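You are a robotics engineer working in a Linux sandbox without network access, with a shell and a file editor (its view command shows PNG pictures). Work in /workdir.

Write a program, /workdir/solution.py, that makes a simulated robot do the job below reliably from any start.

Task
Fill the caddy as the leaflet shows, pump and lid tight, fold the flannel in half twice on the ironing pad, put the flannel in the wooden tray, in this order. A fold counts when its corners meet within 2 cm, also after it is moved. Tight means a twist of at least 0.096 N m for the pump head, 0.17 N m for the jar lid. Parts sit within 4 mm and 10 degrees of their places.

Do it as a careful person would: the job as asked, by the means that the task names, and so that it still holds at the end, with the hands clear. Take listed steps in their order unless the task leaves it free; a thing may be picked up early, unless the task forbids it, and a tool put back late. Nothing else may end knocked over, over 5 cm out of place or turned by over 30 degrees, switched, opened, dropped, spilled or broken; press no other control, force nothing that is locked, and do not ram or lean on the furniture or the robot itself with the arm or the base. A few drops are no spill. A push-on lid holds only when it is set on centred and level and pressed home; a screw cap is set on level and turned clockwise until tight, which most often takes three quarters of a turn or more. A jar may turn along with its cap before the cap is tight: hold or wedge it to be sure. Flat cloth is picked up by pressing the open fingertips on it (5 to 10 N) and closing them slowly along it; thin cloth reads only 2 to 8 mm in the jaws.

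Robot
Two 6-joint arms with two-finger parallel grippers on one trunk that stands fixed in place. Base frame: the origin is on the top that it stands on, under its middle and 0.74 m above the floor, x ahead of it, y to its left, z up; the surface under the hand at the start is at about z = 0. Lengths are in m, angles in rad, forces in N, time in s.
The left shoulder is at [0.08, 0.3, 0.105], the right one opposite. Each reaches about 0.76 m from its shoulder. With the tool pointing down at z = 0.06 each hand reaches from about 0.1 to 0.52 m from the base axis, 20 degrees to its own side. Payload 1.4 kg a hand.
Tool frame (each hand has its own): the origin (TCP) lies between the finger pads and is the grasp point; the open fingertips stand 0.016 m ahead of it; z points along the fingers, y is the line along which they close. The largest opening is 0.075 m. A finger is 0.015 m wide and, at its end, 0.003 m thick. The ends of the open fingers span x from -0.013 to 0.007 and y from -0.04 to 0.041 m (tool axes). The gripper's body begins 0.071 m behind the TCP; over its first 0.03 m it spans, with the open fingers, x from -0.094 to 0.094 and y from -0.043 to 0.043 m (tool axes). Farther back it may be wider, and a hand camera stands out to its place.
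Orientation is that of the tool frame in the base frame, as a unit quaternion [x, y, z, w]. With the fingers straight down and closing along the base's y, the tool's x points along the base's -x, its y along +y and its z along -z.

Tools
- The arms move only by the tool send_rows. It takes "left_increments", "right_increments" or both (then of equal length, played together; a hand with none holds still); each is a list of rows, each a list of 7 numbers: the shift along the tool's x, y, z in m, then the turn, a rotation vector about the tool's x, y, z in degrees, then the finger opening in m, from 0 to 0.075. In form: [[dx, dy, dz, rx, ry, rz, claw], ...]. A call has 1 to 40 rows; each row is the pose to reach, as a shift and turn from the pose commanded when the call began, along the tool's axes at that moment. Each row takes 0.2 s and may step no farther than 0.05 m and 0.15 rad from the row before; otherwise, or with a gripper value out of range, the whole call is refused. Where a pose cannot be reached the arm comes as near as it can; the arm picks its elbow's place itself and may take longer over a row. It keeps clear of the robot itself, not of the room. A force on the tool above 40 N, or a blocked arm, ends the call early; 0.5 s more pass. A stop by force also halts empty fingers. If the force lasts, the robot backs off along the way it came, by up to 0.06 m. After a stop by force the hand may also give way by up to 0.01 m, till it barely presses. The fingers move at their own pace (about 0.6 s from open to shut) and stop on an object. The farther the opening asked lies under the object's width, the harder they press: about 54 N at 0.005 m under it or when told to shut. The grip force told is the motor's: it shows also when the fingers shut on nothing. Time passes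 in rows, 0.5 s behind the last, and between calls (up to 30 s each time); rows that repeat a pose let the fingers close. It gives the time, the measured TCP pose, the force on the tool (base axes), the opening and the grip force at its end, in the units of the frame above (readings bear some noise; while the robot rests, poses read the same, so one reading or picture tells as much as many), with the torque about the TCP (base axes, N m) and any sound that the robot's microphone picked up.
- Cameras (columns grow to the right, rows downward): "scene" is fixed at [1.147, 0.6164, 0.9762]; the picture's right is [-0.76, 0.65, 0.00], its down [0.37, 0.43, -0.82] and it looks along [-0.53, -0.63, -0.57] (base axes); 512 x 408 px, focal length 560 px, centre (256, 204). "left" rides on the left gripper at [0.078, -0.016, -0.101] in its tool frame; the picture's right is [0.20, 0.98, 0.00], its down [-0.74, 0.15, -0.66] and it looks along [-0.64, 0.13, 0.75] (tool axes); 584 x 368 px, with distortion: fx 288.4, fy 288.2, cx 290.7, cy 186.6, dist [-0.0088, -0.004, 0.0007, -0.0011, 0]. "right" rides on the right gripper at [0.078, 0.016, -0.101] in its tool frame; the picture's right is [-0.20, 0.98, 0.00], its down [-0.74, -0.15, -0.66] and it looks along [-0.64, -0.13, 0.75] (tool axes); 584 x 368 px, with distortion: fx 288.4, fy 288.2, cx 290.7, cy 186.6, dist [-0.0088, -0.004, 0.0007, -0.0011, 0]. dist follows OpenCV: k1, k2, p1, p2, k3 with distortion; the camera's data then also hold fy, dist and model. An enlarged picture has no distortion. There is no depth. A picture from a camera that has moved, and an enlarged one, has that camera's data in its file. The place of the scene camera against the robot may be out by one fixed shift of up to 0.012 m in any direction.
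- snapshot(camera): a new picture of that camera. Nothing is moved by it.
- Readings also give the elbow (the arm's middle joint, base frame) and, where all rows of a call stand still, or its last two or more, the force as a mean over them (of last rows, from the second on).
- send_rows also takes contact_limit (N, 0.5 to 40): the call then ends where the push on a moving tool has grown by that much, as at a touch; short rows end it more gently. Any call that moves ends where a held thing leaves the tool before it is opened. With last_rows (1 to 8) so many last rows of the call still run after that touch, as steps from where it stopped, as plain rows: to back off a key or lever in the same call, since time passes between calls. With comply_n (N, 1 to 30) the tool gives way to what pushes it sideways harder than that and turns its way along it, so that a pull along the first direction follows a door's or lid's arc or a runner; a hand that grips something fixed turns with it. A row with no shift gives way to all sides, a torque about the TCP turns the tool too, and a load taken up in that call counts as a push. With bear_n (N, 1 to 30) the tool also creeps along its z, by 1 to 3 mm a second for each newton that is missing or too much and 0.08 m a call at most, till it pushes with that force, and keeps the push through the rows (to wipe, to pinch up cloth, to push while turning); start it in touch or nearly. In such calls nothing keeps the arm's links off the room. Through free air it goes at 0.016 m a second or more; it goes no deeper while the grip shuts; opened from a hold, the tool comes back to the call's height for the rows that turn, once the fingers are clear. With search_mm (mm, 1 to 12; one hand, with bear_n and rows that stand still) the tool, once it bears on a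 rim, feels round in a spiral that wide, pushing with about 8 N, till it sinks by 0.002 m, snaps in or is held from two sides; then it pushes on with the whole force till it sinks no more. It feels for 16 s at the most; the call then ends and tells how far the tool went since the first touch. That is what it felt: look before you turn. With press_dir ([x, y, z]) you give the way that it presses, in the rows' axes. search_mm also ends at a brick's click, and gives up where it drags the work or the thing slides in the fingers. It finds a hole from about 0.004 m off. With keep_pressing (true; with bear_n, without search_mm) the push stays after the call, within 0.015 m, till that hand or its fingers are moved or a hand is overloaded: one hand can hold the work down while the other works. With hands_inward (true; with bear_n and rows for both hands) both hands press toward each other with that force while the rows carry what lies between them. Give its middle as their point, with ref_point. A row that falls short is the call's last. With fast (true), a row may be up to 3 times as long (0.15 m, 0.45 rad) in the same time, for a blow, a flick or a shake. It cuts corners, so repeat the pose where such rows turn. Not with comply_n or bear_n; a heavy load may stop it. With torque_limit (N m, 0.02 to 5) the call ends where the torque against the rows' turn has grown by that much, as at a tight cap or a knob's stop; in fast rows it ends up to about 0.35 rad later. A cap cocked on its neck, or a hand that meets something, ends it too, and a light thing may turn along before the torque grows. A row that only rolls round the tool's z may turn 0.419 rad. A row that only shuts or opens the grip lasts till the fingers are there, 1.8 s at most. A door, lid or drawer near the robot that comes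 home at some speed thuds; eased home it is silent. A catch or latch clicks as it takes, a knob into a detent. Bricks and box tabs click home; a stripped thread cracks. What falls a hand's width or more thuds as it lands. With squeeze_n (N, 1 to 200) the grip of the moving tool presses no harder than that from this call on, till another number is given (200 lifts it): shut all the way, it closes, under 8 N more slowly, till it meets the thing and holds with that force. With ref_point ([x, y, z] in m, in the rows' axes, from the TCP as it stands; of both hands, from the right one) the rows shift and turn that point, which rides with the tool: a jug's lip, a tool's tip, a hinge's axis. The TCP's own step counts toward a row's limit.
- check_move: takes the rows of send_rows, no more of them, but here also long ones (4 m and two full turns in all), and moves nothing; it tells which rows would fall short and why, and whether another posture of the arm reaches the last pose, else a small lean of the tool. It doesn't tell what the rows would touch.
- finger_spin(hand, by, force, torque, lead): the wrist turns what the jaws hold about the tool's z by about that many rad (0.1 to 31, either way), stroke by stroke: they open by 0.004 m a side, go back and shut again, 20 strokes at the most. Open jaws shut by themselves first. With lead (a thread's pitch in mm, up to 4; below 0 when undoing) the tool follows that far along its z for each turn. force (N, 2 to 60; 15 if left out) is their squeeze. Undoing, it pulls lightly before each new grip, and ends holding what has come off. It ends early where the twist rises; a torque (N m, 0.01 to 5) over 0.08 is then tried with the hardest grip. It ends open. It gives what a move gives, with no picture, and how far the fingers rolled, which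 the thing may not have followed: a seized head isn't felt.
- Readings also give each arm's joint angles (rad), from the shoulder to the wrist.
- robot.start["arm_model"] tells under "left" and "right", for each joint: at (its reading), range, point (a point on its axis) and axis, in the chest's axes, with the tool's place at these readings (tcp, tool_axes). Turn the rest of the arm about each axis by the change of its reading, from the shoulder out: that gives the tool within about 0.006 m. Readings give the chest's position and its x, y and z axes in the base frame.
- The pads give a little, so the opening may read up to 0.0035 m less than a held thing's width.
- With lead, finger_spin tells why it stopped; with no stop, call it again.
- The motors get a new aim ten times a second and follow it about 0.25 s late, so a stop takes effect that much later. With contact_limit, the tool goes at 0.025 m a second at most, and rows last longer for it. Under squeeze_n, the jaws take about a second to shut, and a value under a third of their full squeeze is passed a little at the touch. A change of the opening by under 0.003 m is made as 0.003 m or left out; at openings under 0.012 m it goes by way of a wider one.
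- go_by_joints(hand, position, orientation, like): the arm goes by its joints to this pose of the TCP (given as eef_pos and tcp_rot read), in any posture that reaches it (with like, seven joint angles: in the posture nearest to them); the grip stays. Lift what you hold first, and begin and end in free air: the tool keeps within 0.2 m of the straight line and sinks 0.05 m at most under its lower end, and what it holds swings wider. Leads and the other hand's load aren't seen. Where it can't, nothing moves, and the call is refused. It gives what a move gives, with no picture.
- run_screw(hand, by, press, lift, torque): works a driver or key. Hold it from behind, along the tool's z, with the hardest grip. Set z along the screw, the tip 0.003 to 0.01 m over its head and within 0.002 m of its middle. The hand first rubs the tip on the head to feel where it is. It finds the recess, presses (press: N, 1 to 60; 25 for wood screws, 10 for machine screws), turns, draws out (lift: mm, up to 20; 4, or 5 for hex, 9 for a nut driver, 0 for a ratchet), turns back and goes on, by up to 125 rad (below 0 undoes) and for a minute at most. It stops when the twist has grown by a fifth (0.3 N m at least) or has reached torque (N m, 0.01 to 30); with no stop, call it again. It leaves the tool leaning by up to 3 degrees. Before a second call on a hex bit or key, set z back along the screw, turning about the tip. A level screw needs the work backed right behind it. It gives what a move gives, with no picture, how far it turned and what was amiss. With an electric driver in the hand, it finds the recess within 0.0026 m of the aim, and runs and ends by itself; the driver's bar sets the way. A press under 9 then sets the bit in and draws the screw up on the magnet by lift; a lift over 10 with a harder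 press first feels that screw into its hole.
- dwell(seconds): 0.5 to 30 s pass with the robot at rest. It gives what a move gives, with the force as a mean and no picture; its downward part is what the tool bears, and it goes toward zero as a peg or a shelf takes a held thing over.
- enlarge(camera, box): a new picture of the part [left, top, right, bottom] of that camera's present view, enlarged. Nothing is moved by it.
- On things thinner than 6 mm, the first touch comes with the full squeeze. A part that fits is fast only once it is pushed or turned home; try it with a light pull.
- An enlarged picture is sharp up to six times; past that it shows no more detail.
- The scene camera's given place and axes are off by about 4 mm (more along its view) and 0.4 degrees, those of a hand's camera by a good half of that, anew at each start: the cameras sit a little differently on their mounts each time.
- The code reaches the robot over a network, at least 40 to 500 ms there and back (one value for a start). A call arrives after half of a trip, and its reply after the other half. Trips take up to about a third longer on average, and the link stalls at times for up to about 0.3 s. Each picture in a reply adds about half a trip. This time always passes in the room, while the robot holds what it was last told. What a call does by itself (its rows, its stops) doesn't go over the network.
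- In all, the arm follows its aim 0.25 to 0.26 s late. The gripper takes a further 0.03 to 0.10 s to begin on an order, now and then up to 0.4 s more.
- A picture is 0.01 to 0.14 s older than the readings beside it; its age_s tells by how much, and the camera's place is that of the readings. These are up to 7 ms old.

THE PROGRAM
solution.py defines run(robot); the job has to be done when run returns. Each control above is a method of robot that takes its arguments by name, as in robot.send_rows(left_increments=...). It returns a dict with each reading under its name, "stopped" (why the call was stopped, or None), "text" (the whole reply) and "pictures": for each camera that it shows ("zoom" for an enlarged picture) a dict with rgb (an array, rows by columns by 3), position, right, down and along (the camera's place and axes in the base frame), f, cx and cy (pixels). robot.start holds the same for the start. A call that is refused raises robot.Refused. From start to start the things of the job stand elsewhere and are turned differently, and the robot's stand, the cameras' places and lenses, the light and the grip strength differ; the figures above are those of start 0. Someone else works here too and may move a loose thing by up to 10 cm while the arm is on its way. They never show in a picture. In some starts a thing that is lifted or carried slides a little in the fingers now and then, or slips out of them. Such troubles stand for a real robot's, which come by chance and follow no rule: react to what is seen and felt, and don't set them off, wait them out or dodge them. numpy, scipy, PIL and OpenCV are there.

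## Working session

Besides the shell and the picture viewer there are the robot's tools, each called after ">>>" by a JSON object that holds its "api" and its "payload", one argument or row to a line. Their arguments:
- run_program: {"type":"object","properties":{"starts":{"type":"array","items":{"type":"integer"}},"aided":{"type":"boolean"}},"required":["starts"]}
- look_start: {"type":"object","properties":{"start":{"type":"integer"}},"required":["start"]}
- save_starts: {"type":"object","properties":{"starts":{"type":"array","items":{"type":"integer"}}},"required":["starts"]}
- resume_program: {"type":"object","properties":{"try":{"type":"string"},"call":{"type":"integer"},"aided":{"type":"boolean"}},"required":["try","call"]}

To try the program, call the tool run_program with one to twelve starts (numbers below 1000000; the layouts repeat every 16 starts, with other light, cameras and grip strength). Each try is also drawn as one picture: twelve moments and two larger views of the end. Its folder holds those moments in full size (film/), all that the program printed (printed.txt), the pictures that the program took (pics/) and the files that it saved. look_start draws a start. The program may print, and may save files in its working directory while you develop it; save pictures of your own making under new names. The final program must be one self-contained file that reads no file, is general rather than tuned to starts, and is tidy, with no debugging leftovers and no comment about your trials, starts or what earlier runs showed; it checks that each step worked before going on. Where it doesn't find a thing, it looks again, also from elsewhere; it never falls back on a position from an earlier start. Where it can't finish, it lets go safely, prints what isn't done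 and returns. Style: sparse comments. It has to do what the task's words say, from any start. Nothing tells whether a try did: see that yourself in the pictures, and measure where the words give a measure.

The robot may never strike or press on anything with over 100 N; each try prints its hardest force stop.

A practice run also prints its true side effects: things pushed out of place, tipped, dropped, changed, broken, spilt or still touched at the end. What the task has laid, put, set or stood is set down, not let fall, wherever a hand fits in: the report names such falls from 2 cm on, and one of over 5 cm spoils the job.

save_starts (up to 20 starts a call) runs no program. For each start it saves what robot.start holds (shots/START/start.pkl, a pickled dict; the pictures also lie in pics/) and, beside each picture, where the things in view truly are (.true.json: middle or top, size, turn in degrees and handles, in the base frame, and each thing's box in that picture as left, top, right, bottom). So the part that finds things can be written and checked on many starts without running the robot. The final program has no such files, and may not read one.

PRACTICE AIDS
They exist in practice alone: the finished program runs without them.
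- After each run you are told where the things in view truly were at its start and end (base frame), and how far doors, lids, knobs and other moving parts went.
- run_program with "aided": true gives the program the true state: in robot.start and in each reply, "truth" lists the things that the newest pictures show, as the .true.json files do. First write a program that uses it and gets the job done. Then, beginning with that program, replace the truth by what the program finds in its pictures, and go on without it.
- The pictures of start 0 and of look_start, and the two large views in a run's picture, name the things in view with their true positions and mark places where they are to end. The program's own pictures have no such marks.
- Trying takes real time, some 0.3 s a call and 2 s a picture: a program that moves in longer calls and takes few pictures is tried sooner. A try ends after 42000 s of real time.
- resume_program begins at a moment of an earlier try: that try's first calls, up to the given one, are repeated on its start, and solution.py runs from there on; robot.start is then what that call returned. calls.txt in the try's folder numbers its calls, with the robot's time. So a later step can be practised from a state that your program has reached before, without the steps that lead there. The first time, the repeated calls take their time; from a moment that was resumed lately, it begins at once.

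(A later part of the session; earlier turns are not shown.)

```bash
cd /workdir; cat src/p5_arm.py
```

```text
# ---------------------------------------------------------------- the arms

FINGER_SKIN = np.vstack([skin(piece, step) for piece, step in zip(FINGER, (4, 8, 16))])
FINGER_SLACK = np.interp(FINGER_SKIN[:, 2], (-0.06, 0), (3 * MM, 0))
LINK_SKINS = [(joint, skin(piece, 28)) for joint, piece in LINKS[2:]]
TIP = np.array([-1, 0, 11]) * MM
END = np.array([-1, 0, 16]) * MM
OPEN = 0.075
MARGIN = 10 * MM
TREMOR = np.array([0.6, 1, -1, 1, 1, 0.8]) * DEG


class Arm:
    """Kinematics with the learnt errors of the readings, and moves given as true tool poses."""

    AXES = (Z, Y, Y, Y, X, Z)
    STIFFNESS = np.array([80, 80, 80, 10, 10, 10])

    def __init__(self, robot, name, world):
        self.robot, self.name, self.world, self.lens = robot, name, world, name + ' lens'
        self.claw, self.gripping, self.held, self.q = OPEN, False, None, None
        self.measure(robot.start['arm_model'][name], np.array(robot.start['chest position']))
        side = 1 if name == 'right' else -1
        self.body = [np.array(piece) * MM for piece in hand_pieces(side)]
        self.body_skin = np.vstack([skin(piece, 14) for piece in hand_pieces(side)])
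        world.arms[name] = self
        world.set(name + ' base', turn(Y, -1.2 * DEG), spread((8, 6, 5), (0.4, 0.3, 0.4)))
        world.set(name + ' offsets', np.zeros(6), np.diag((np.array([0.8, 0.8, 1.8, 2.5, 2.5, 2.8]) * DEG) ** 2))
        world.set(name + ' sag', np.array([0, 0.07, 0, 0.5, 0.08, 0]) * DEG,
                  np.diag((np.array([0.01, 0.03, 0.1, 0.2, 0.15, 0.01]) * DEG) ** 2))
        world.set(name + ' play', np.eye(4), spread(0.6, 0.12))
        self.take(robot.start)
        self.command = self.reading
        self.mount = inv(self.reading) @ lens_pose(robot.start['pictures'][name])
        world.set(self.lens, self.mount, spread((2, 2, 3), 0.2), name)

    def measure(self, model, chest):
        used = [0, 1, 3, 4, 5, 6]
        point, axis = np.array(model['point'])[used] + chest, np.array(model['axis'])[used]
        tool = frame(Rotation.from_matrix(np.array(model['tool_axes']).T), np.array(model['tcp']) + chest)
        self.foot = np.r_[point[0, :2], point[1, 2]]
        self.lengths = (norm(point[1] - self.foot), norm(point[2] - point[1]), norm(point[3] - point[2]),
                        norm(np.cross(point[4] - point[3], axis[4])))
        self.wrist = carry(inv(tool), point[4:5] + axis[4] * ((point[3] - point[4]) @ axis[4]))[0] * [1, 0, 1]
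        q = self.solve(tool)
        sign = np.sign([F[:3, :3] @ a @ b for F, a, b in zip(self.frames(q), self.AXES, axis)])
        reach = np.array(model['range'])[used] - np.array(model['at'])[used, None]
        self.limits = np.sort(q[:, None] + sign[:, None] * reach)
        self.limits[2, 0] = 0.12

    def frames(self, q):
        out, upper, fore, link = self.lengths
        steps = self.foot, out * X, upper * Z, fore * Z, link * Z, 0 * Z
        T, frames = np.eye(4), []
        for step, axis, angle in zip(steps, self.AXES, np.moveaxis(q, -1, 0)):
            T = T @ shift(step) @ turn(axis, angle)
            frames.append(T)
        return frames + [T @ shift(-self.wrist)]

    def solve(self, T):
        out, upper, fore, link = self.lengths
        W = place_of(T @ shift(self.wrist)) - self.foot
        bearing = np.arctan2(W[..., 1], W[..., 0])
        R = turn(Z, -bearing) @ T
        lean = np.arctan2(R[..., 0, 2], R[..., 2, 2]) % (2 * np.pi)
        r = np.hypot(W[..., 0], W[..., 1]) - out - link * np.sin(lean)
        h = W[..., 2] - link * np.cos(lean)
        elbow = np.arccos(np.clip((r * r + h * h - upper ** 2 - fore ** 2) / (2 * upper * fore), -1, 1))
        shoulder = np.arctan2(r, h) - np.arctan2(fore * np.sin(elbow), upper + fore * np.cos(elbow))
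        return np.stack([bearing, shoulder, elbow, lean - shoulder - elbow, -np.arcsin(np.clip(R[..., 1, 2], -1, 1)),
                         np.arctan2(R[..., 1, 0], R[..., 1, 1])], -1)

    @staticmethod
    def load(q):
        """Rough torque of the arm's weight at each joint."""
        a, b, c = np.moveaxis(np.cumsum(q[..., 1:4], -1), -1, 0)
        wrist = np.sin(c) * (1.1 + 0.55 * np.cos(q[..., 4]))
        elbow = wrist + 5.1 * np.sin(b)
        return np.stack([0 * a, elbow + 8.3 * np.sin(a), elbow, wrist, -0.55 * np.cos(c) * np.sin(q[..., 4]), 0 * a], -1)

    def bend(self, q):
        return self.world.value[self.name + ' offsets'] + self.world.value[self.name + ' sag'] * self.load(q)

    def true_frames(self, q):
        return [self.world.value[self.name + ' base'] @ F for F in self.frames(q + self.bend(q))]

    def locate(self):
        value, slot = self.world.value, self.world.slot
        frames = self.true_frames(self.q)
        T = frames[-1] @ value[self.name + ' play']
        screws = np.array([adjoint(F)[:, 3:] @ axis for F, axis in zip(frames, self.AXES)]).T
        J = np.zeros((6, len(self.world.cov)))
        for part, block in (('base', adjoint(value[self.name + ' base'])), ('offsets', screws),
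                            ('sag', screws * self.load(self.q)), ('play', adjoint(T))):
            J[:, slot[self.name + ' ' + part]] = block
        return T, J

    @property
    def pose(self):
        return self.locate()[0]

    @property
    def tip(self):
        return tips(self.pose)

    @property
    def halted(self):
        return self.reply['stopped'] or 'out of reach' in self.reply['text'] and 'out of reach'

    def tool(self, q):
        return self.true_frames(q)[-1] @ self.world.value[self.name + ' play']

    def joints(self, T):
        """The joint readings that put the tool truly at T, and how far they keep from their limits."""
        value = self.world.value
        true = self.solve(inv(value[self.name + ' base']) @ T @ inv(value[self.name + ' play']))
        q = true - self.bend(true - self.bend(true))
        room = np.minimum(q - self.limits[:, 0], self.limits[:, 1] - q).min(-1)
        return q, np.minimum(room, true[..., 2] - self.limits[2, 0])

    @staticmethod
    def fingers(T, width):
        return [T @ np.diag([1, side, 1, 1]) @ shift(width / 2 * Y) for side in (1, -1)]

    def pieces(self, own=False):
        T = self.pose
        pieces = [carry(F, np.array(piece) * MM) for F in self.fingers(T, self.width) for piece in FINGER]
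        if own:
            return pieces + [carry(T, self.body[0])]
        frames = self.true_frames(self.q)
        return pieces + [carry(T, piece) for piece in self.body] + [carry(frames[j], piece * MM) for j, piece in LINKS]

    def take(self, reply):
        self.reply = reply
        self.width = reply[self.name + '_gripper_width']
        self.read(frame(Rotation.from_quat(reply[self.name + '_tcp_rot']), reply[self.name + '_eef_pos']))

    def read(self, reading):
        self.reading, q = reading, self.solve(reading)
        if self.q is not None:
            moved = np.minimum(abs(q - self.q).max() / 0.3, 1)
            self.world.loosen(self.name + ' play', moved * spread(0.5, 0.1))
        self.q = q

    def clearance(self, T, width, allow=None, load=None):
        """For each tool pose, the gap between the arm and all things; below zero where it can't reach."""
        poses = T.reshape(-1, 4, 4)
        q, room = self.joints(poses)
        gap, able = np.minimum(room, 0) - FAR, np.flatnonzero(room > 0.02)
        hand = [carry(F, FINGER_SKIN) for F in self.fingers(np.eye(4), width)] + [self.body_skin]
        slack = [FINGER_SLACK, FINGER_SLACK, np.full(len(self.body_skin), 4 * MM)]
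        if load is not None:
            hand, slack = hand + [load], slack + [np.zeros(len(load))]
        slack = np.concatenate(slack + [np.full(len(points), 8 * MM) for _, points in LINK_SKINS])
        for first in range(0, len(able), 300):
            some = able[first:first + 300]
            frames = self.true_frames(q[some])
            P = [carry(poses[some], np.vstack(hand))] + [carry(frames[j], points) for j, points in LINK_SKINS]
            gap[some] = (self.world.distance(np.concatenate(P, 1), allow or {}, self) - slack).min(1)
        return gap.reshape(T.shape[:-2])

    def sweep(self, a, b, shares):
        return self.tool(a + np.outer(shares, b - a))

    def within_reach(self, path):
        """The path with the hand swung out about its fingertips as far as the joints need it."""
        def swung(angles):
            axes = unit(np.cross(tips(path) - self.foot, Z)) * angles[..., None]
            return posed(small(np.concatenate([0 * axes, axes], -1)) @ path, tips(path))

        angles = np.arange(0, 52, 2)[:, None] * DEG + np.zeros(len(path))
        need = angles[(np.minimum(self.joints(swung(angles))[1], 0.2) - 0.02 * angles).argmax(0), 0]
        gone = np.r_[0, np.cumsum(norm(np.diff(tips(path), axis=0), axis=1))]
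        return swung((need - 4 * abs(gone[:, None] - gone)).max(1))

    def route(self, goal):
        """A clear way to the goal: the shortest through a random road map, checked edge by edge."""
        load = carry(self.world.value[self.held], SHAPES[self.held].skin) if self.held else None
        width = self.width if self.gripping else max(self.width, self.claw)
        ends = np.array([self.pose, goal])
        marks = np.array([[0, 0, 0.016], [0.09, 0, -0.11], [-0.09, 0, -0.08]])
        least = np.clip(self.clearance(ends, width, load=load), -FAR, MARGIN) - MM

        def lacks(T):
            away = norm(carry(T, marks)[:, None] - carry(ends, marks), axis=-1).max(-1)
            need = np.minimum((least + 0.15 * away).min(1), MARGIN)
            free = self.clearance(T, width, load=load)
            return (np.where(free > -FAR, free, np.where(away.min(1) < 0.02, FAR, -1)) < need)

        def steps(a, b):
            T = carry(self.sweep(a, b, np.linspace(0, 1, 9)), marks)
            return int(norm(np.diff(T, axis=0), axis=-1).max(1).sum() / (12 * MM)) + 2

        nodes, verdicts = np.array([self.q, self.joints(goal)[0]]), {}
        for count in (0, 60, 200, 500):
            share = RANDOM.uniform(-0.3, 1.3, (count, 1)).clip(0, 1)
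            q = RANDOM.uniform(0.2, 1, (count, 1)) * RANDOM.normal(0, (0.2, 0.15, 0.2, 0.25, 0.15, 0.5), (count, 6))
            q[:, 1] -= RANDOM.uniform(0.1, 0.5, count)
            if not count:
                share, q = np.repeat([[0], [0.5], [1]], 4, 0), np.outer(np.tile([0.1, 0.2, 0.3, 0.42], 3), -np.eye(6)[1])
            q = np.clip(q + nodes[0] + share * (nodes[1] - nodes[0]), self.limits[:, 0] + 0.1, self.limits[:, 1] - 0.1)
            T = self.true_frames(q)[-1]
            level = tilt_of(T @ self.world.value[self.held]) < 30 * DEG if self.held else True
            nodes = np.vstack([nodes, q[level & ~lacks(T)]])
            cost = norm((nodes[:, None] - nodes) * [2, 2, 1.5, 1, 1, 0.7], axis=-1)
            cost = (cost + 0.15 * cost ** 2 + 0.25) * (1 - np.eye(len(nodes)))
            for (a, b), clear in verdicts.items():
                cost[a, b] = cost[b, a] = cost[a, b] * clear
            for _ in range(60):
                length, before = dijkstra(cost, indices=1, return_predecessors=True)
                if np.isinf(length[0]):
                    break
                way = [0]
                while way[-1] != 1:
                    way.append(before[way[-1]])
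                for a, b in zip(way, way[1:]):
                    if (a, b) not in verdicts:
                        shares = np.linspace(0, 1, steps(nodes[a], nodes[b]) + 1)[1:-1]
                        verdicts[a, b] = not lacks(self.sweep(nodes[a], nodes[b], shares)).any()
                    if not verdicts[a, b]:
                        cost[a, b] = cost[b, a] = 0
                        break
                else:
                    return np.vstack([paced(self.sweep(nodes[a], nodes[b], np.linspace(0, 1, 300)))
                                      for a, b in zip(way, way[1:])])
        raise Trouble('the %s hand finds no clear way' % self.name)

    def rows(self, path, trust=0.3, beyond=0):
        """Rows count from the last command; trust is how much of the present lag behind it is made up for."""
        self.command = self.command @ small(trust * between(self.command, self.reading))
        steps = between(self.command, self.frames(self.joints(np.array(path))[0] + beyond)[-1])
        return np.c_[steps[:, :3], steps[:, 3:] / DEG, np.full(len(steps), self.claw)].tolist()

    def moved(self, rows, reply, loaded=False):
        self.take(reply)
        self.command = self.command @ small(np.array(rows[-1][:6]) * ([1] * 3 + [DEG] * 3))
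        lag = between(self.command, self.reading)
        if self.halted or not loaded and (norm(lag[:3]) > 7 * MM or norm(lag[3:]) > 2 * DEG):
            self.command = self.reading
        if self.held and (self.width < 0.02 or 'left the tool' in (reply['stopped'] or '')):
            raise Slip('the %s slipped out of the hand' % self.held)

    def send(self, rows, loaded=False, **options):
        self.moved(rows, order(self.robot, {self: rows}, **options), loaded)
        if 'bear_n' in options:
            self.command = self.reading
        return not self.halted

    def follow(self, path, trust=0.3, **options):
        """Sends the poses as rows; tells whether all of them ran."""
        return all(self.send(self.rows(path[i:i + 40], trust * (i == 0)), **options) for i in range(0, len(path), 40))

    def go(self, goal):
        if not self.follow(self.route(goal)):
            raise Trouble('the %s hand was stopped on its way: %s' % (self.name, self.halted))

    def glide(self, goal, step=0.03, **options):
        return self.follow(paced(straight(self.pose, goal), step), **options)

    def settle(self, goal, point=TIP, within=0.5 * MM, tries=6):
        """Creeps up on a pose against the joints' friction, till a point of the tool is there."""
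        for _ in range(tries):
            if self.miss(goal, point) < within and norm(between(self.pose, goal)[3:]) < DEG:
                return
            self.glide(goal, trust=0.8)

    def steps(self, goals, trust=0.9):
        """Goes from pose to pose; where the steps are alike, the lag of one makes up for that of the next."""
        for goal in goals:
            self.follow(straight(self.pose, goal)[[50, 110, 165, -1]], trust)
            trust = 0.9

    def miss(self, goal, point=TIP):
        return norm((carry(goal, point[None]) - carry(self.pose, point[None])) * [1, 1, 0.5])

    def levers(self, q, point):
        """How a point of the tool shifts and turns with each joint."""
        frames = np.stack(self.true_frames(q)[:6], -3)
        axes = (frames[..., :3, :3] @ np.array(self.AXES)[..., None])[..., 0]
        return np.concatenate([np.cross(axes, point - place_of(frames)), axes], -1)

    def bear(self, path, point, forces, tremor=0):
        """Follows the path and presses straight down on a point, by aiming each soft joint beyond its place.

        A tremor keeps the joints from sticking.
        """
        beyond = -self.levers(self.joints(path)[0], point)[..., 2] * forces[:, None] / self.STIFFNESS
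        beyond /= np.maximum(abs(beyond).max(1, keepdims=True) / 0.34, 1)
        beyond[:-1] += tremor * np.outer((-1) ** np.arange(len(path) - 1), TREMOR)
        return all(self.send(self.rows(path[i:i + 40], 0, beyond[i:i + 40]), True) for i in range(0, len(path), 40))

    def jaws(self, claw, squeeze=None):
        self.claw, self.gripping = float(min(claw, OPEN)), squeeze is not None
        self.send([[0] * 6 + [self.claw]] * 2, **({'squeeze_n': squeeze} if squeeze else {}))


def straight(A, B):
    return A @ small(np.outer(np.linspace(0, 1, 200), between(A, B)))


def paced(poses, step=0.035, angle=0.115):
    """Rows out of a dense run of poses, easing in and out."""
    moves = between(poses[:-1], poses[1:])
    gone = np.r_[0, np.cumsum(np.maximum(norm(moves[:, :3], axis=1) / step, norm(moves[:, 3:], axis=1) / angle))]
    n = int(gone[-1]) + 1 + (gone[-1] > 0.3) + (gone[-1] > 1)
    pace = np.minimum(np.minimum(np.arange(1, n + 1), np.arange(n, 0, -1)) / 2, 1)
    index = np.searchsorted(gone, gone[-1] * np.cumsum(pace)[:-1] / pace.sum())
    return poses[np.r_[index, -1]]


def tips(T):
    return carry(T, END[None])[..., 0, :]


def posed(T, tip):
    return shift(tip - tips(T)) @ T


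def leaned(T, toward, degrees):
    return posed(turn(np.cross(toward, Z), degrees * DEG) @ T, tips(T))


def through(poses):
    """A dense path on which the fingertips go straight from pose to pose."""
    shares = np.linspace(0, 1, 31)[1:, None]
    return np.vstack([posed(A @ small(shares * between(A, B)), tips(A) + shares * (tips(B) - tips(A)))
                      for A, B in zip(poses, poses[1:])])


def move(ways, step=12 * MM, trust=0.3):
    """Moves the hands together, each through as many poses of its own; tells whether they got there."""
    joints = {arm: np.vstack([arm.q, arm.joints(arm.within_reach(through([arm.pose, *way])))[0]]) for arm, way in ways.items()}
    twists = np.array([between(arm.tool(q[:-1]), arm.tool(q[1:])) for arm, q in joints.items()])
    gone = np.r_[0, np.cumsum(np.maximum(norm(twists[..., :3], axis=-1) / step, norm(twists[..., 3:], axis=-1) / 0.085).max(0))]
    marks = np.linspace(0, gone[-1], int(gone[-1]) + 2)[1:]
    for first in range(0, len(marks), 40):
        if not play({arm: arm.tool(np.transpose([np.interp(marks[first:first + 40], gone, angle) for angle in q.T]))
                     for arm, q in joints.items()}, trust * (first == 0)):
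            return False
    return True


def play(paths, trust=0):
    rows = {arm: arm.rows(path, trust) for arm, path in paths.items()}
    reply = order(next(iter(rows)).robot, rows)
    for arm in rows:
        arm.moved(rows[arm], reply)
    return not arm.halted


def order(robot, rows, **options):
    try:
        return robot.send_rows(**{arm.name + '_increments': rows[arm] for arm in rows}, **options)
    except robot.Refused as error:
        for arm in rows:
            arm.command = arm.reading
        raise Trouble('a move was refused: %s' % error) from None
```

```bash
cd /workdir; cat src/p7_job.py
```

```text
# ---------------------------------------------------------------- the caddy

PITCHES = np.arange(0, 61, 7.5) * DEG
APPROACH = 45 * MM
GOOD_GAP = 8 * MM
Grip = namedtuple('Grip', 'merit tool way pitch side width')
# A cap sinks on its thread over that angle; the push keeps its vessel from turning along before the twist is reached.
Cap = namedtuple('Cap', 'angle sink push twist')
CAPS = {'pump': Cap(720 * DEG, 7 * MM, 22, 0.096), 'lid': Cap(540 * DEG, 5.5 * MM, 36, 0.17)}


def grip_on(height, yaw, pitch):
    """The tool, in a part's frame, with the fingertips at a height over its foot."""
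    return shift(np.multiply.outer(height + 5 * np.cos(pitch) + 6 * np.sin(pitch), MM * Z)) @ aimed(yaw, pitch) @ shift(-TIP)


def lift_of(name):
    return (57 if name == 'pump' else 15) * MM


class Caddy:
    """Takes the parts to their places with one hand."""

    def __init__(self, world, eyes, arm):
        self.world, self.eyes, self.arm = world, eyes, arm

    def views(self, focus=None):
        close = self.eyes.bench() if focus is None else self.eyes.around(focus, 0.06)
        return [self.eyes.hand(self.arm), close]

    def look(self, focus=None):
        return self.eyes.look(self.views(focus))

    def vantages(self):
        middle = place_of(self.world['caddy']) * [1, 1, 0]
        for x, y, z, yaw in ((0.08, 0.33, 0.18, -55), (0.06, 0.1, 0.19, -30), (0.15, 0.18, 0.19, -70), (0.05, 0, 0.18, -15)):
            poses = shift(middle + (x, y, z)) @ aimed(yaw * DEG, PITCHES)
            able = self.arm.clearance(poses, OPEN) > MARGIN
            if able.any():
                yield poses[able.argmax()]

    def survey(self):
        world, eyes, arm = self.world, self.eyes, self.arm
        eyes.find_caddy()
        views = [eyes.bench(), View(arm.reply['pictures'][arm.name], arm.lens)]
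        world.fit(views, world.align(views[1]))
        eyes.find_furniture(eyes.whole)
        eyes.find_parts(views[:1])
        world.fit(views + [eyes.whole])
        self.find_missing()

    def find_missing(self):
        world, eyes, arm = self.world, self.eyes, self.arm
        for pose in self.vantages():
            arm.go(pose)
            views = [eyes.bench(), eyes.hand(arm)]
            eyes.look(views)
            eyes.forget_doubtful(views)
            whole = eyes.scene()
            eyes.find_furniture(whole, views[1])
            eyes.find_parts(views)
            eyes.find_parts(views[:1])
            eyes.look(views + [whole])
            if all(name in world.things for name in SHAPES):
                return
        raise Trouble('not found: ' + ', '.join(name for name in SHAPES if name not in world.things))

    def best_grip(self, name, poses, pitch, side, spare, lift):
        """Over a part's poses and the turns that make no difference, the grip that has most room."""
        part, period = PARTS[name], SHAPES[name].period % (2 * np.pi)
        yaws = np.arange(0, 2 * np.pi - 0.01, period or 7.5 * DEG) + (1 - side) * np.pi / 2
        tools = (poses.reshape(-1, 1, 4, 4) @ grip_on(part.grip, yaws, pitch)).reshape(-1, 4, 4)
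        if name == 'pump' and self.world.parent[name] == 'block':
            tools = tools[nozzle_gap(inv(poses) @ tools) > 3 * MM]
        return self.best_of(name, tools, pitch, side, min(part.widths[side] * MM + 2 * spare, OPEN), lift)

    def best_of(self, name, tools, pitch, side, width, lift):
        allow = {name: 1, PARTS[name].base: 4 * MM}
        room = self.arm.joints(raised(tools[:, None], np.array([0, lift])))[1].min(1)
        able = np.flatnonzero(room > 0.05)
        if not len(able):
            return Grip(-1, None, None, pitch, side, width)
        near = self.arm.clearance(raised(tools[able], 4 * MM), width, allow)
        order = np.argsort(-np.minimum(near, GOOD_GAP) - 0.1 * near - 6 * MM * np.minimum(room[able], 0.4))[:6]
        near, tools, room = near[order], tools[able[order]], room[able[order]]
        ways = unit(Z - np.array([0, 0.7, 9])[:, None] * tools[:, None, :3, 2])
        steps = shift(ways[:, :, None] * APPROACH * np.array([[0.4], [0.7], [1]])) @ tools[:, None, None]
        gaps = np.minimum(self.arm.clearance(steps, width, allow).min(-1), near[:, None])
        room = np.minimum(room, 0.4)[:, None] + 4 * np.minimum(self.arm.joints(steps)[1].min(-1) - 0.08, 0)
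        merit = np.minimum(gaps, GOOD_GAP) + 0.1 * gaps + (6 * room - 3 * pitch - [0, 0.2, 0.4]) * MM
        i, j = np.unravel_index(merit.argmax(), merit.shape)
        return Grip(merit[i, j], tools[i], ways[i, j], pitch, side, width)

    def taking(self, name, poses, pitch, side):
        return self.best_grip(name, poses, pitch, side, 6 * MM, lift_of(name))

    def leaving(self, name, poses, pitch, side):
        return self.best_grip(name, poses, pitch, side, 3.5 * MM, (PARTS[name].depth + 22) * MM)

    def seat(self, name):
        T = self.world[PARTS[name].base] @ seat_of(name)
        return upright(T)

    def plan(self, name):
        """The grip to take a part with, and the spot to set it down on first if no grip gets it home."""
        kinds = [(pitch, side) for side in range(len(PARTS[name].widths)) for pitch in PITCHES]
        takes = [self.taking(name, upright(self.world[name]), *kind) for kind in kinds]
        leaves = [self.leaving(name, self.seat(name), *kind) for kind in kinds]
        take, leave = max(zip(takes, leaves), key=lambda pair: sum(np.sort([grip.merit for grip in pair]) * (1, 0.2)))
        direct = min(take.merit, leave.merit)
        if direct < 4 * MM:
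            for skew in (0, 10 * DEG, 18 * DEG):
                if skew and SHAPES[name].period == np.pi:
                    turned = upright(self.world[name]) @ turn(Z, np.array([-skew, skew]))
                    takes += [self.best_grip(name, turned, *kind, 9 * MM, 15 * MM) for kind in kinds]
                first = max(takes, key=lambda grip: grip.merit)
                if first.merit > 6 * MM:
                    break
            merit, spot = self.spot(name, first, [grip for grip in leaves if grip.merit > max(direct + MM, 0)])
            if min(merit, first.merit) > max(direct + MM, 0):
                return first, spot
        if direct < 0:
            raise Trouble('there is no room to handle the ' + name)
        return take, None

    def spot(self, name, first, seconds):
        """A free spot among the parts where one grip can be changed for another."""
        spots = shift(RANDOM.uniform((0.08, -0.17, 0), (0.26, 0.17, 0), (2500, 3))) @ upright(self.world['caddy'])
        spots = spots @ turn(Z, RANDOM.uniform(0, np.pi, len(spots)))
        footprint = SHAPES[name].skin[::4] * [1, 1, 0] + 15 * MM * Z
        spots = spots[self.world.distance(carry(spots, footprint), {name: 1}).min(1) > 9 * MM]
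        best = -1, None
        for second in seconds:
            yaws = np.pi * np.arange(2) + (1 - second.side) * np.pi / 2
            tools = raised(spots[:, None] @ grip_on(PARTS[name].grip, yaws, second.pitch), APPROACH)
            for T in spots[self.arm.joints(tools)[1].max(1) > 0.05][:30]:
                merit = second.merit + 3 * MM
                for grip in (second, first):
                    merit = min(merit, self.taking(name, T, grip.pitch, grip.side).merit) if merit > best[0] else merit
                best = (merit, T) if merit > best[0] else best
        return best

    def grasp(self, name, grip):
        """Closes the fingers on the part, unless it turns out to stand elsewhere."""
        world, arm, part = self.world, self.arm, PARTS[name]
        hold = inv(upright(world[name])) @ grip.tool

        def tools(*away):
            return shift(np.outer(away, grip.way) * MM) @ upright(world[name]) @ hold

        def high():
            return (arm.tip - tips(tools(0)[0])) @ grip.way

        arm.claw = grip.width
        arm.go(shift(APPROACH * grip.way) @ grip.tool)
        if self.look():
            return False
        arm.steps(tools(34, 25, 16), 0.3)
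        if not self.look(world[name]):
            for _ in range(3):
                arm.steps(tools(8, 0))
                arm.follow(raised(arm.pose, 1.5 * MM)[None], 1)
                if abs(high()) < 2.2 * MM:
                    arm.jaws(0, part.squeeze)
                    break
                arm.glide(tools(24)[0], 8 * MM, trust=0)
                arm.steps(tools(16), 0)
        if not part.widths[grip.side] * MM - 5 * MM < arm.width < grip.width - 7 * MM:
            arm.jaws(grip.width)
            self.withdraw(name)
            self.look()
            return False
        held = inv(arm.pose) @ world[name]
        skew = wrap(np.arctan2(held[1, 1], held[1, 0]), np.pi / 2) * (SHAPES[name].period == np.pi)
        held = held @ turn(Z, 0.7 * skew)
        held[1, 3] -= carry(held, part.grip * MM * Z[None])[0, 1]
        world.set(name, held, spread(1, (1, 1, 1 + abs(skew) / DEG / 2)), arm.name)
        arm.held = name
        return True

    def holding(self, T):
        """The tool poses that put the held part at T."""
        return T @ inv(self.world.value[self.arm.held])

    def bring(self, part, target):
        """Carries the held part to its target and lowers it until it rests there."""
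        arm = self.arm

        def over(height):
            return self.holding(raised(target(), np.array(height) * MM))

        for _ in range(3):
            for _ in range(3):
                arm.go(over(part.depth + 19))
                if not self.look():
                    break
            arm.steps(over([part.depth + 11]), 0.3)
            if part.depth > part.rim:
                self.look(target())
                arm.steps(over(np.linspace(part.depth + 3, part.rim + 11, (part.depth - part.rim) // 8)))
            if self.lower(part, target):
                return
            arm.glide(over(part.depth + 19), 8 * MM, trust=0)
        raise Trouble('the %s does not go into its place' % arm.held)

    def lower(self, part, target):
        """Lowers the held part; where it stays on the rim, slides it round there, lightly, until it drops in."""
        world, arm, name = self.world, self.arm, self.arm.held
        point = place_of(target()) + part.rim * MM * Z

        def tool(height, aside=0 * Z):
            return self.holding(target() @ shift((aside + np.multiply.outer(height, Z)) * MM))

        def height():
            return (inv(target()) @ world[name])[2, 3] / MM

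        self.look(target())
        arm.steps([tool(part.rim + 3)])
        self.look(target())
        if not self.feel(part, tool, height, point):
            return False
        aside = (inv(target()) @ world[name])[:3, 3] / MM * [1, 1, 0]
        press = np.array([0.5, 1.5, 3, 3, 1]) * (1 if part.rim else 0.3)
        arm.bear(tool(np.array([max(height(), 0) / 2, 0, 0, 0, 0]), aside), place_of(target()), press)
        self.look(target())
        return height() < 2.8 and tilt_of(world[name]) < 5 * DEG

    def feel(self, part, tool, height, point, force=1, tremor=1.1):
        arm = self.arm
        arm.bear(tool(np.linspace(part.rim + 3, part.rim, 8)), point, np.linspace(0, force, 8), tremor)
        for radius in (1, 1.8, 2.6, 3.4, 4.2, 3, 2.2, 1.4, 0.6, None):
            if not part.rim or height() < part.rim - min(0.55 * part.rim, 3.5):
                return True
            if radius:
                arm.bear(tool(part.rim, radius * turn(Z, np.linspace(0, 2 * np.pi, 14))[:, :3, 0]), point, np.full(14, force), tremor)
        return False

    def release(self, grip, T, base):
        """Lets go of the part, which now stands at T, and draws the hand back."""
        name, self.arm.held = self.arm.held, None
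        self.arm.jaws(grip.width)
        self.world.put(name, T, spread((1, 1, 0.5), (0.5, 0.5, 2)) if base else spread((2, 2, 0.03), (0.02, 0.02, 3)), base)
        self.withdraw(name)

    def withdraw(self, name):
        T = self.arm.pose
        way = self.best_of(name, T[None], 0, 0, self.arm.width, 0).way
        move({self.arm: [shift(APPROACH * (-T[:3, 2] if way is None else way)) @ T]}, 10 * MM)

    def twist(self, angle, push):
        """Turns the held cap clockwise while bearing down on it; tells the twist that it took, or None if stopped."""
        world, arm = self.world, self.arm
        cap = world[arm.held]
        axis = shift(place_of(self.seat(arm.held)) * [1, 1, 0] + cap[2, 3] * Z) @ turn(Z, yaw_of(cap))
        ramp = np.linspace(0, 1, 4 + int(push / 4))[1:]
        path = paced(self.holding(axis @ turn(Z, np.linspace(0, -angle, 200))), angle=0.085)
        start = self.holding(cap @ small(np.outer(ramp, between(cap, axis))))
        point = place_of(axis) + (PARTS[arm.held].grip + 8) * MM * Z
        if not arm.bear(np.vstack([start, path]), point, push * np.r_[ramp, np.ones(len(path))]):
            return None
        twist = arm.reply[arm.name + '_torque'][2]
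        arm.bear(path[[-1] * len(ramp)], point, push * (1 - ramp))
        return twist

    def screw(self, name, angle, grip):
        """Turns the held cap stroke by stroke till it is tight; the pump then turns its bottle till the nozzle points ahead."""
        world, cap = self.world, CAPS[name]
        turned, best, push, tight = 0, 0, cap.push, False

        def askew():
            return (yaw_of(inv(world['caddy']) @ world[name]) + 6 * DEG) % (2 * np.pi) - 6 * DEG if name == 'pump' else 0

        for _ in range(30):
            if self.arm.held:
                angle = min(angle, askew()) if tight else angle
                firm = not tight and turned + angle > 0.9 * cap.angle and angle > 50 * DEG
                twist = self.twist(angle, push if firm else 8)
                if twist is None:
                    push *= 0.9
                else:
                    turned += angle
                    if firm and turned > cap.angle:
                        best = max(best, twist)
                        tight = turned > 1.1 * cap.angle + 60 * DEG and best > cap.twist + 0.04
                T = raised(self.seat(name), -cap.sink * min(turned / cap.angle, 1))
                self.release(grip, shift(place_of(T)) @ turn(Z, yaw_of(world[name])), PARTS[name].base)
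                if name == 'pump' and turned > cap.angle:
                    move({self.arm: [raised(self.arm.pose, 30 * MM)]})
                    self.eyes.find_nozzle(self.views(T))
                if tight and askew() < 6 * DEG:
                    return
            angle, grip = self.sweep(name, PITCHES[1:7])
            if angle < 20 * DEG:
                angle, grip = self.sweep(name, PITCHES[1:], give=2.5 * MM)
            with suppress(Trouble):
                if grip and self.grasp(name, grip):
                    continue
            self.look(world[name])
        raise Trouble('the %s does not get tight' % name)

    def sweep(self, name, pitches, gripped=False, give=0):
        """The grip on a seated cap from which the hand can turn it farthest, and how far."""
        T, yaws = shift(place_of(self.seat(name))), np.arange(-180, 180, 5) * DEG
        width, best = (70 if name == 'pump' else 62) * MM, (0, None)
        for pitch in pitches:
            tools = T @ grip_on(PARTS[name].grip, yaws, pitch)
            gap = self.arm.clearance(tools, width, {name: 1, PARTS[name].base: 4 * MM})
            clear = (gap > 5 * MM - give) & (self.arm.joints(raised(tools, 4 * MM))[1] > 0.06)
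            free = nozzle_gap(inv(self.world[name]) @ tools) > 3 * MM - give if name == 'pump' and not gripped else clear
            lift = (PARTS[name].depth + 22) * MM if gripped else 0
            for i in sorted(np.flatnonzero(clear & free), key=lambda i: -np.argmin(clear[i::-1])):
                angle = 5 * DEG * (np.argmin(clear[i::-1]) - 1)
                grip = self.best_of(name, tools[i:i + 1], pitch, 0, width, lift) if angle > best[0] else None
                if grip and grip.merit > 4 * MM - give:
                    best = angle, grip
        return best

    def facing(self, name, place, grip):
        """The target for the held part, turned about its axis to suit the grip."""
        spin = yaw_of(inv(place()) @ grip.tool @ self.world.value[name])
        spin -= wrap(spin, np.pi) * (SHAPES[name].period == np.pi)
        return lambda: place() @ turn(Z, spin)

    def set_down(self, name, take, spot):
        """Puts the held part on a free spot of the table, or the pump back into its block."""
        leave = self.leaving(name, spot, take.pitch, take.side)
        leave = take if leave.tool is None else leave
        target = self.facing(name, lambda: spot, leave)
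        self.bring(PARTS[name]._replace(depth=50 * (name == 'pump'), rim=0), target)
        self.release(leave, target(), 'block' if name == 'pump' else None)

    def put_in(self, name, take):
        """Puts the held part in its place; tells whether it is seen to sit there."""
        part = PARTS[name]
        angle, leave = self.sweep(name, [take.pitch], True) if name in CAPS else (0, None)
        leave = leave or self.leaving(name, self.seat(name), take.pitch, take.side)
        target = self.facing(name, lambda: self.seat(name), leave)
        self.bring(part, target)
        if name in CAPS:
            self.screw(name, angle, leave)
        else:
            self.release(leave, target(), part.base)
        self.look(target())
        off = inv(target()) @ self.world[name]
        if name not in CAPS and (norm(place_of(off)) > 3.3 * MM or tilt_of(off) > 7 * DEG):
            return False
        level = shift(place_of(off) * [1, 1, name in CAPS]) @ turn(Z, yaw_of(off))
        self.world.put(name, target() @ level, spread((0.7, 0.7, 0.15), (0.2, 0.2, 2)), part.base)
        return True

    def find_lost(self, name):
        self.arm.held = None
        self.world.forget(name)
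        move({self.arm: [raised(self.arm.pose, 0.05)]})
        self.arm.jaws(OPEN)
        self.find_missing()

    def install(self, name):
        """Takes a part to its place, by way of a free spot where the grip has to be changed."""
        world, arm, reason = self.world, self.arm, 'the %s does not stay in its place' % name
        origin = upright(world[name])
        for _ in range(8):
            try:
                take, spot = self.plan(name)
                if not self.grasp(name, take):
                    continue
                if name == 'pump' or world[name][2, 3] < 3 * MM:
                    origin = shift(place_of(world[name]) * [1, 1, name == 'pump']) @ turn(Z, yaw_of(world[name]))
                arm.glide(raised(arm.pose, lift_of(name)), 15 * MM)
                if spot is not None:
                    self.set_down(name, take, spot)
                    self.look(spot)
                elif self.put_in(name, take):
                    return
            except Trouble as error:
                reason = str(error)
                if world.parent[name] == PARTS[name].base:
                    break
                if isinstance(error, Slip):
                    self.find_lost(name)
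                elif arm.held:
                    self.set_down(name, take, origin)
                self.look()
        raise Trouble(reason)


def nozzle_gap(tools):
    """How far fingers that hold the pump's collar, at these poses in its frame, keep off its nozzle."""
    P = carry(inv(tools), np.linspace(12, 28, 5)[:, None] * MM * X + 35.5 * MM * Z) / MM
    P[..., 1] = abs(P[..., 1]) - 15.3
    return np.min([convex(piece)(P) for piece in FINGER], axis=(0, 2)) * MM - 3 * MM
```

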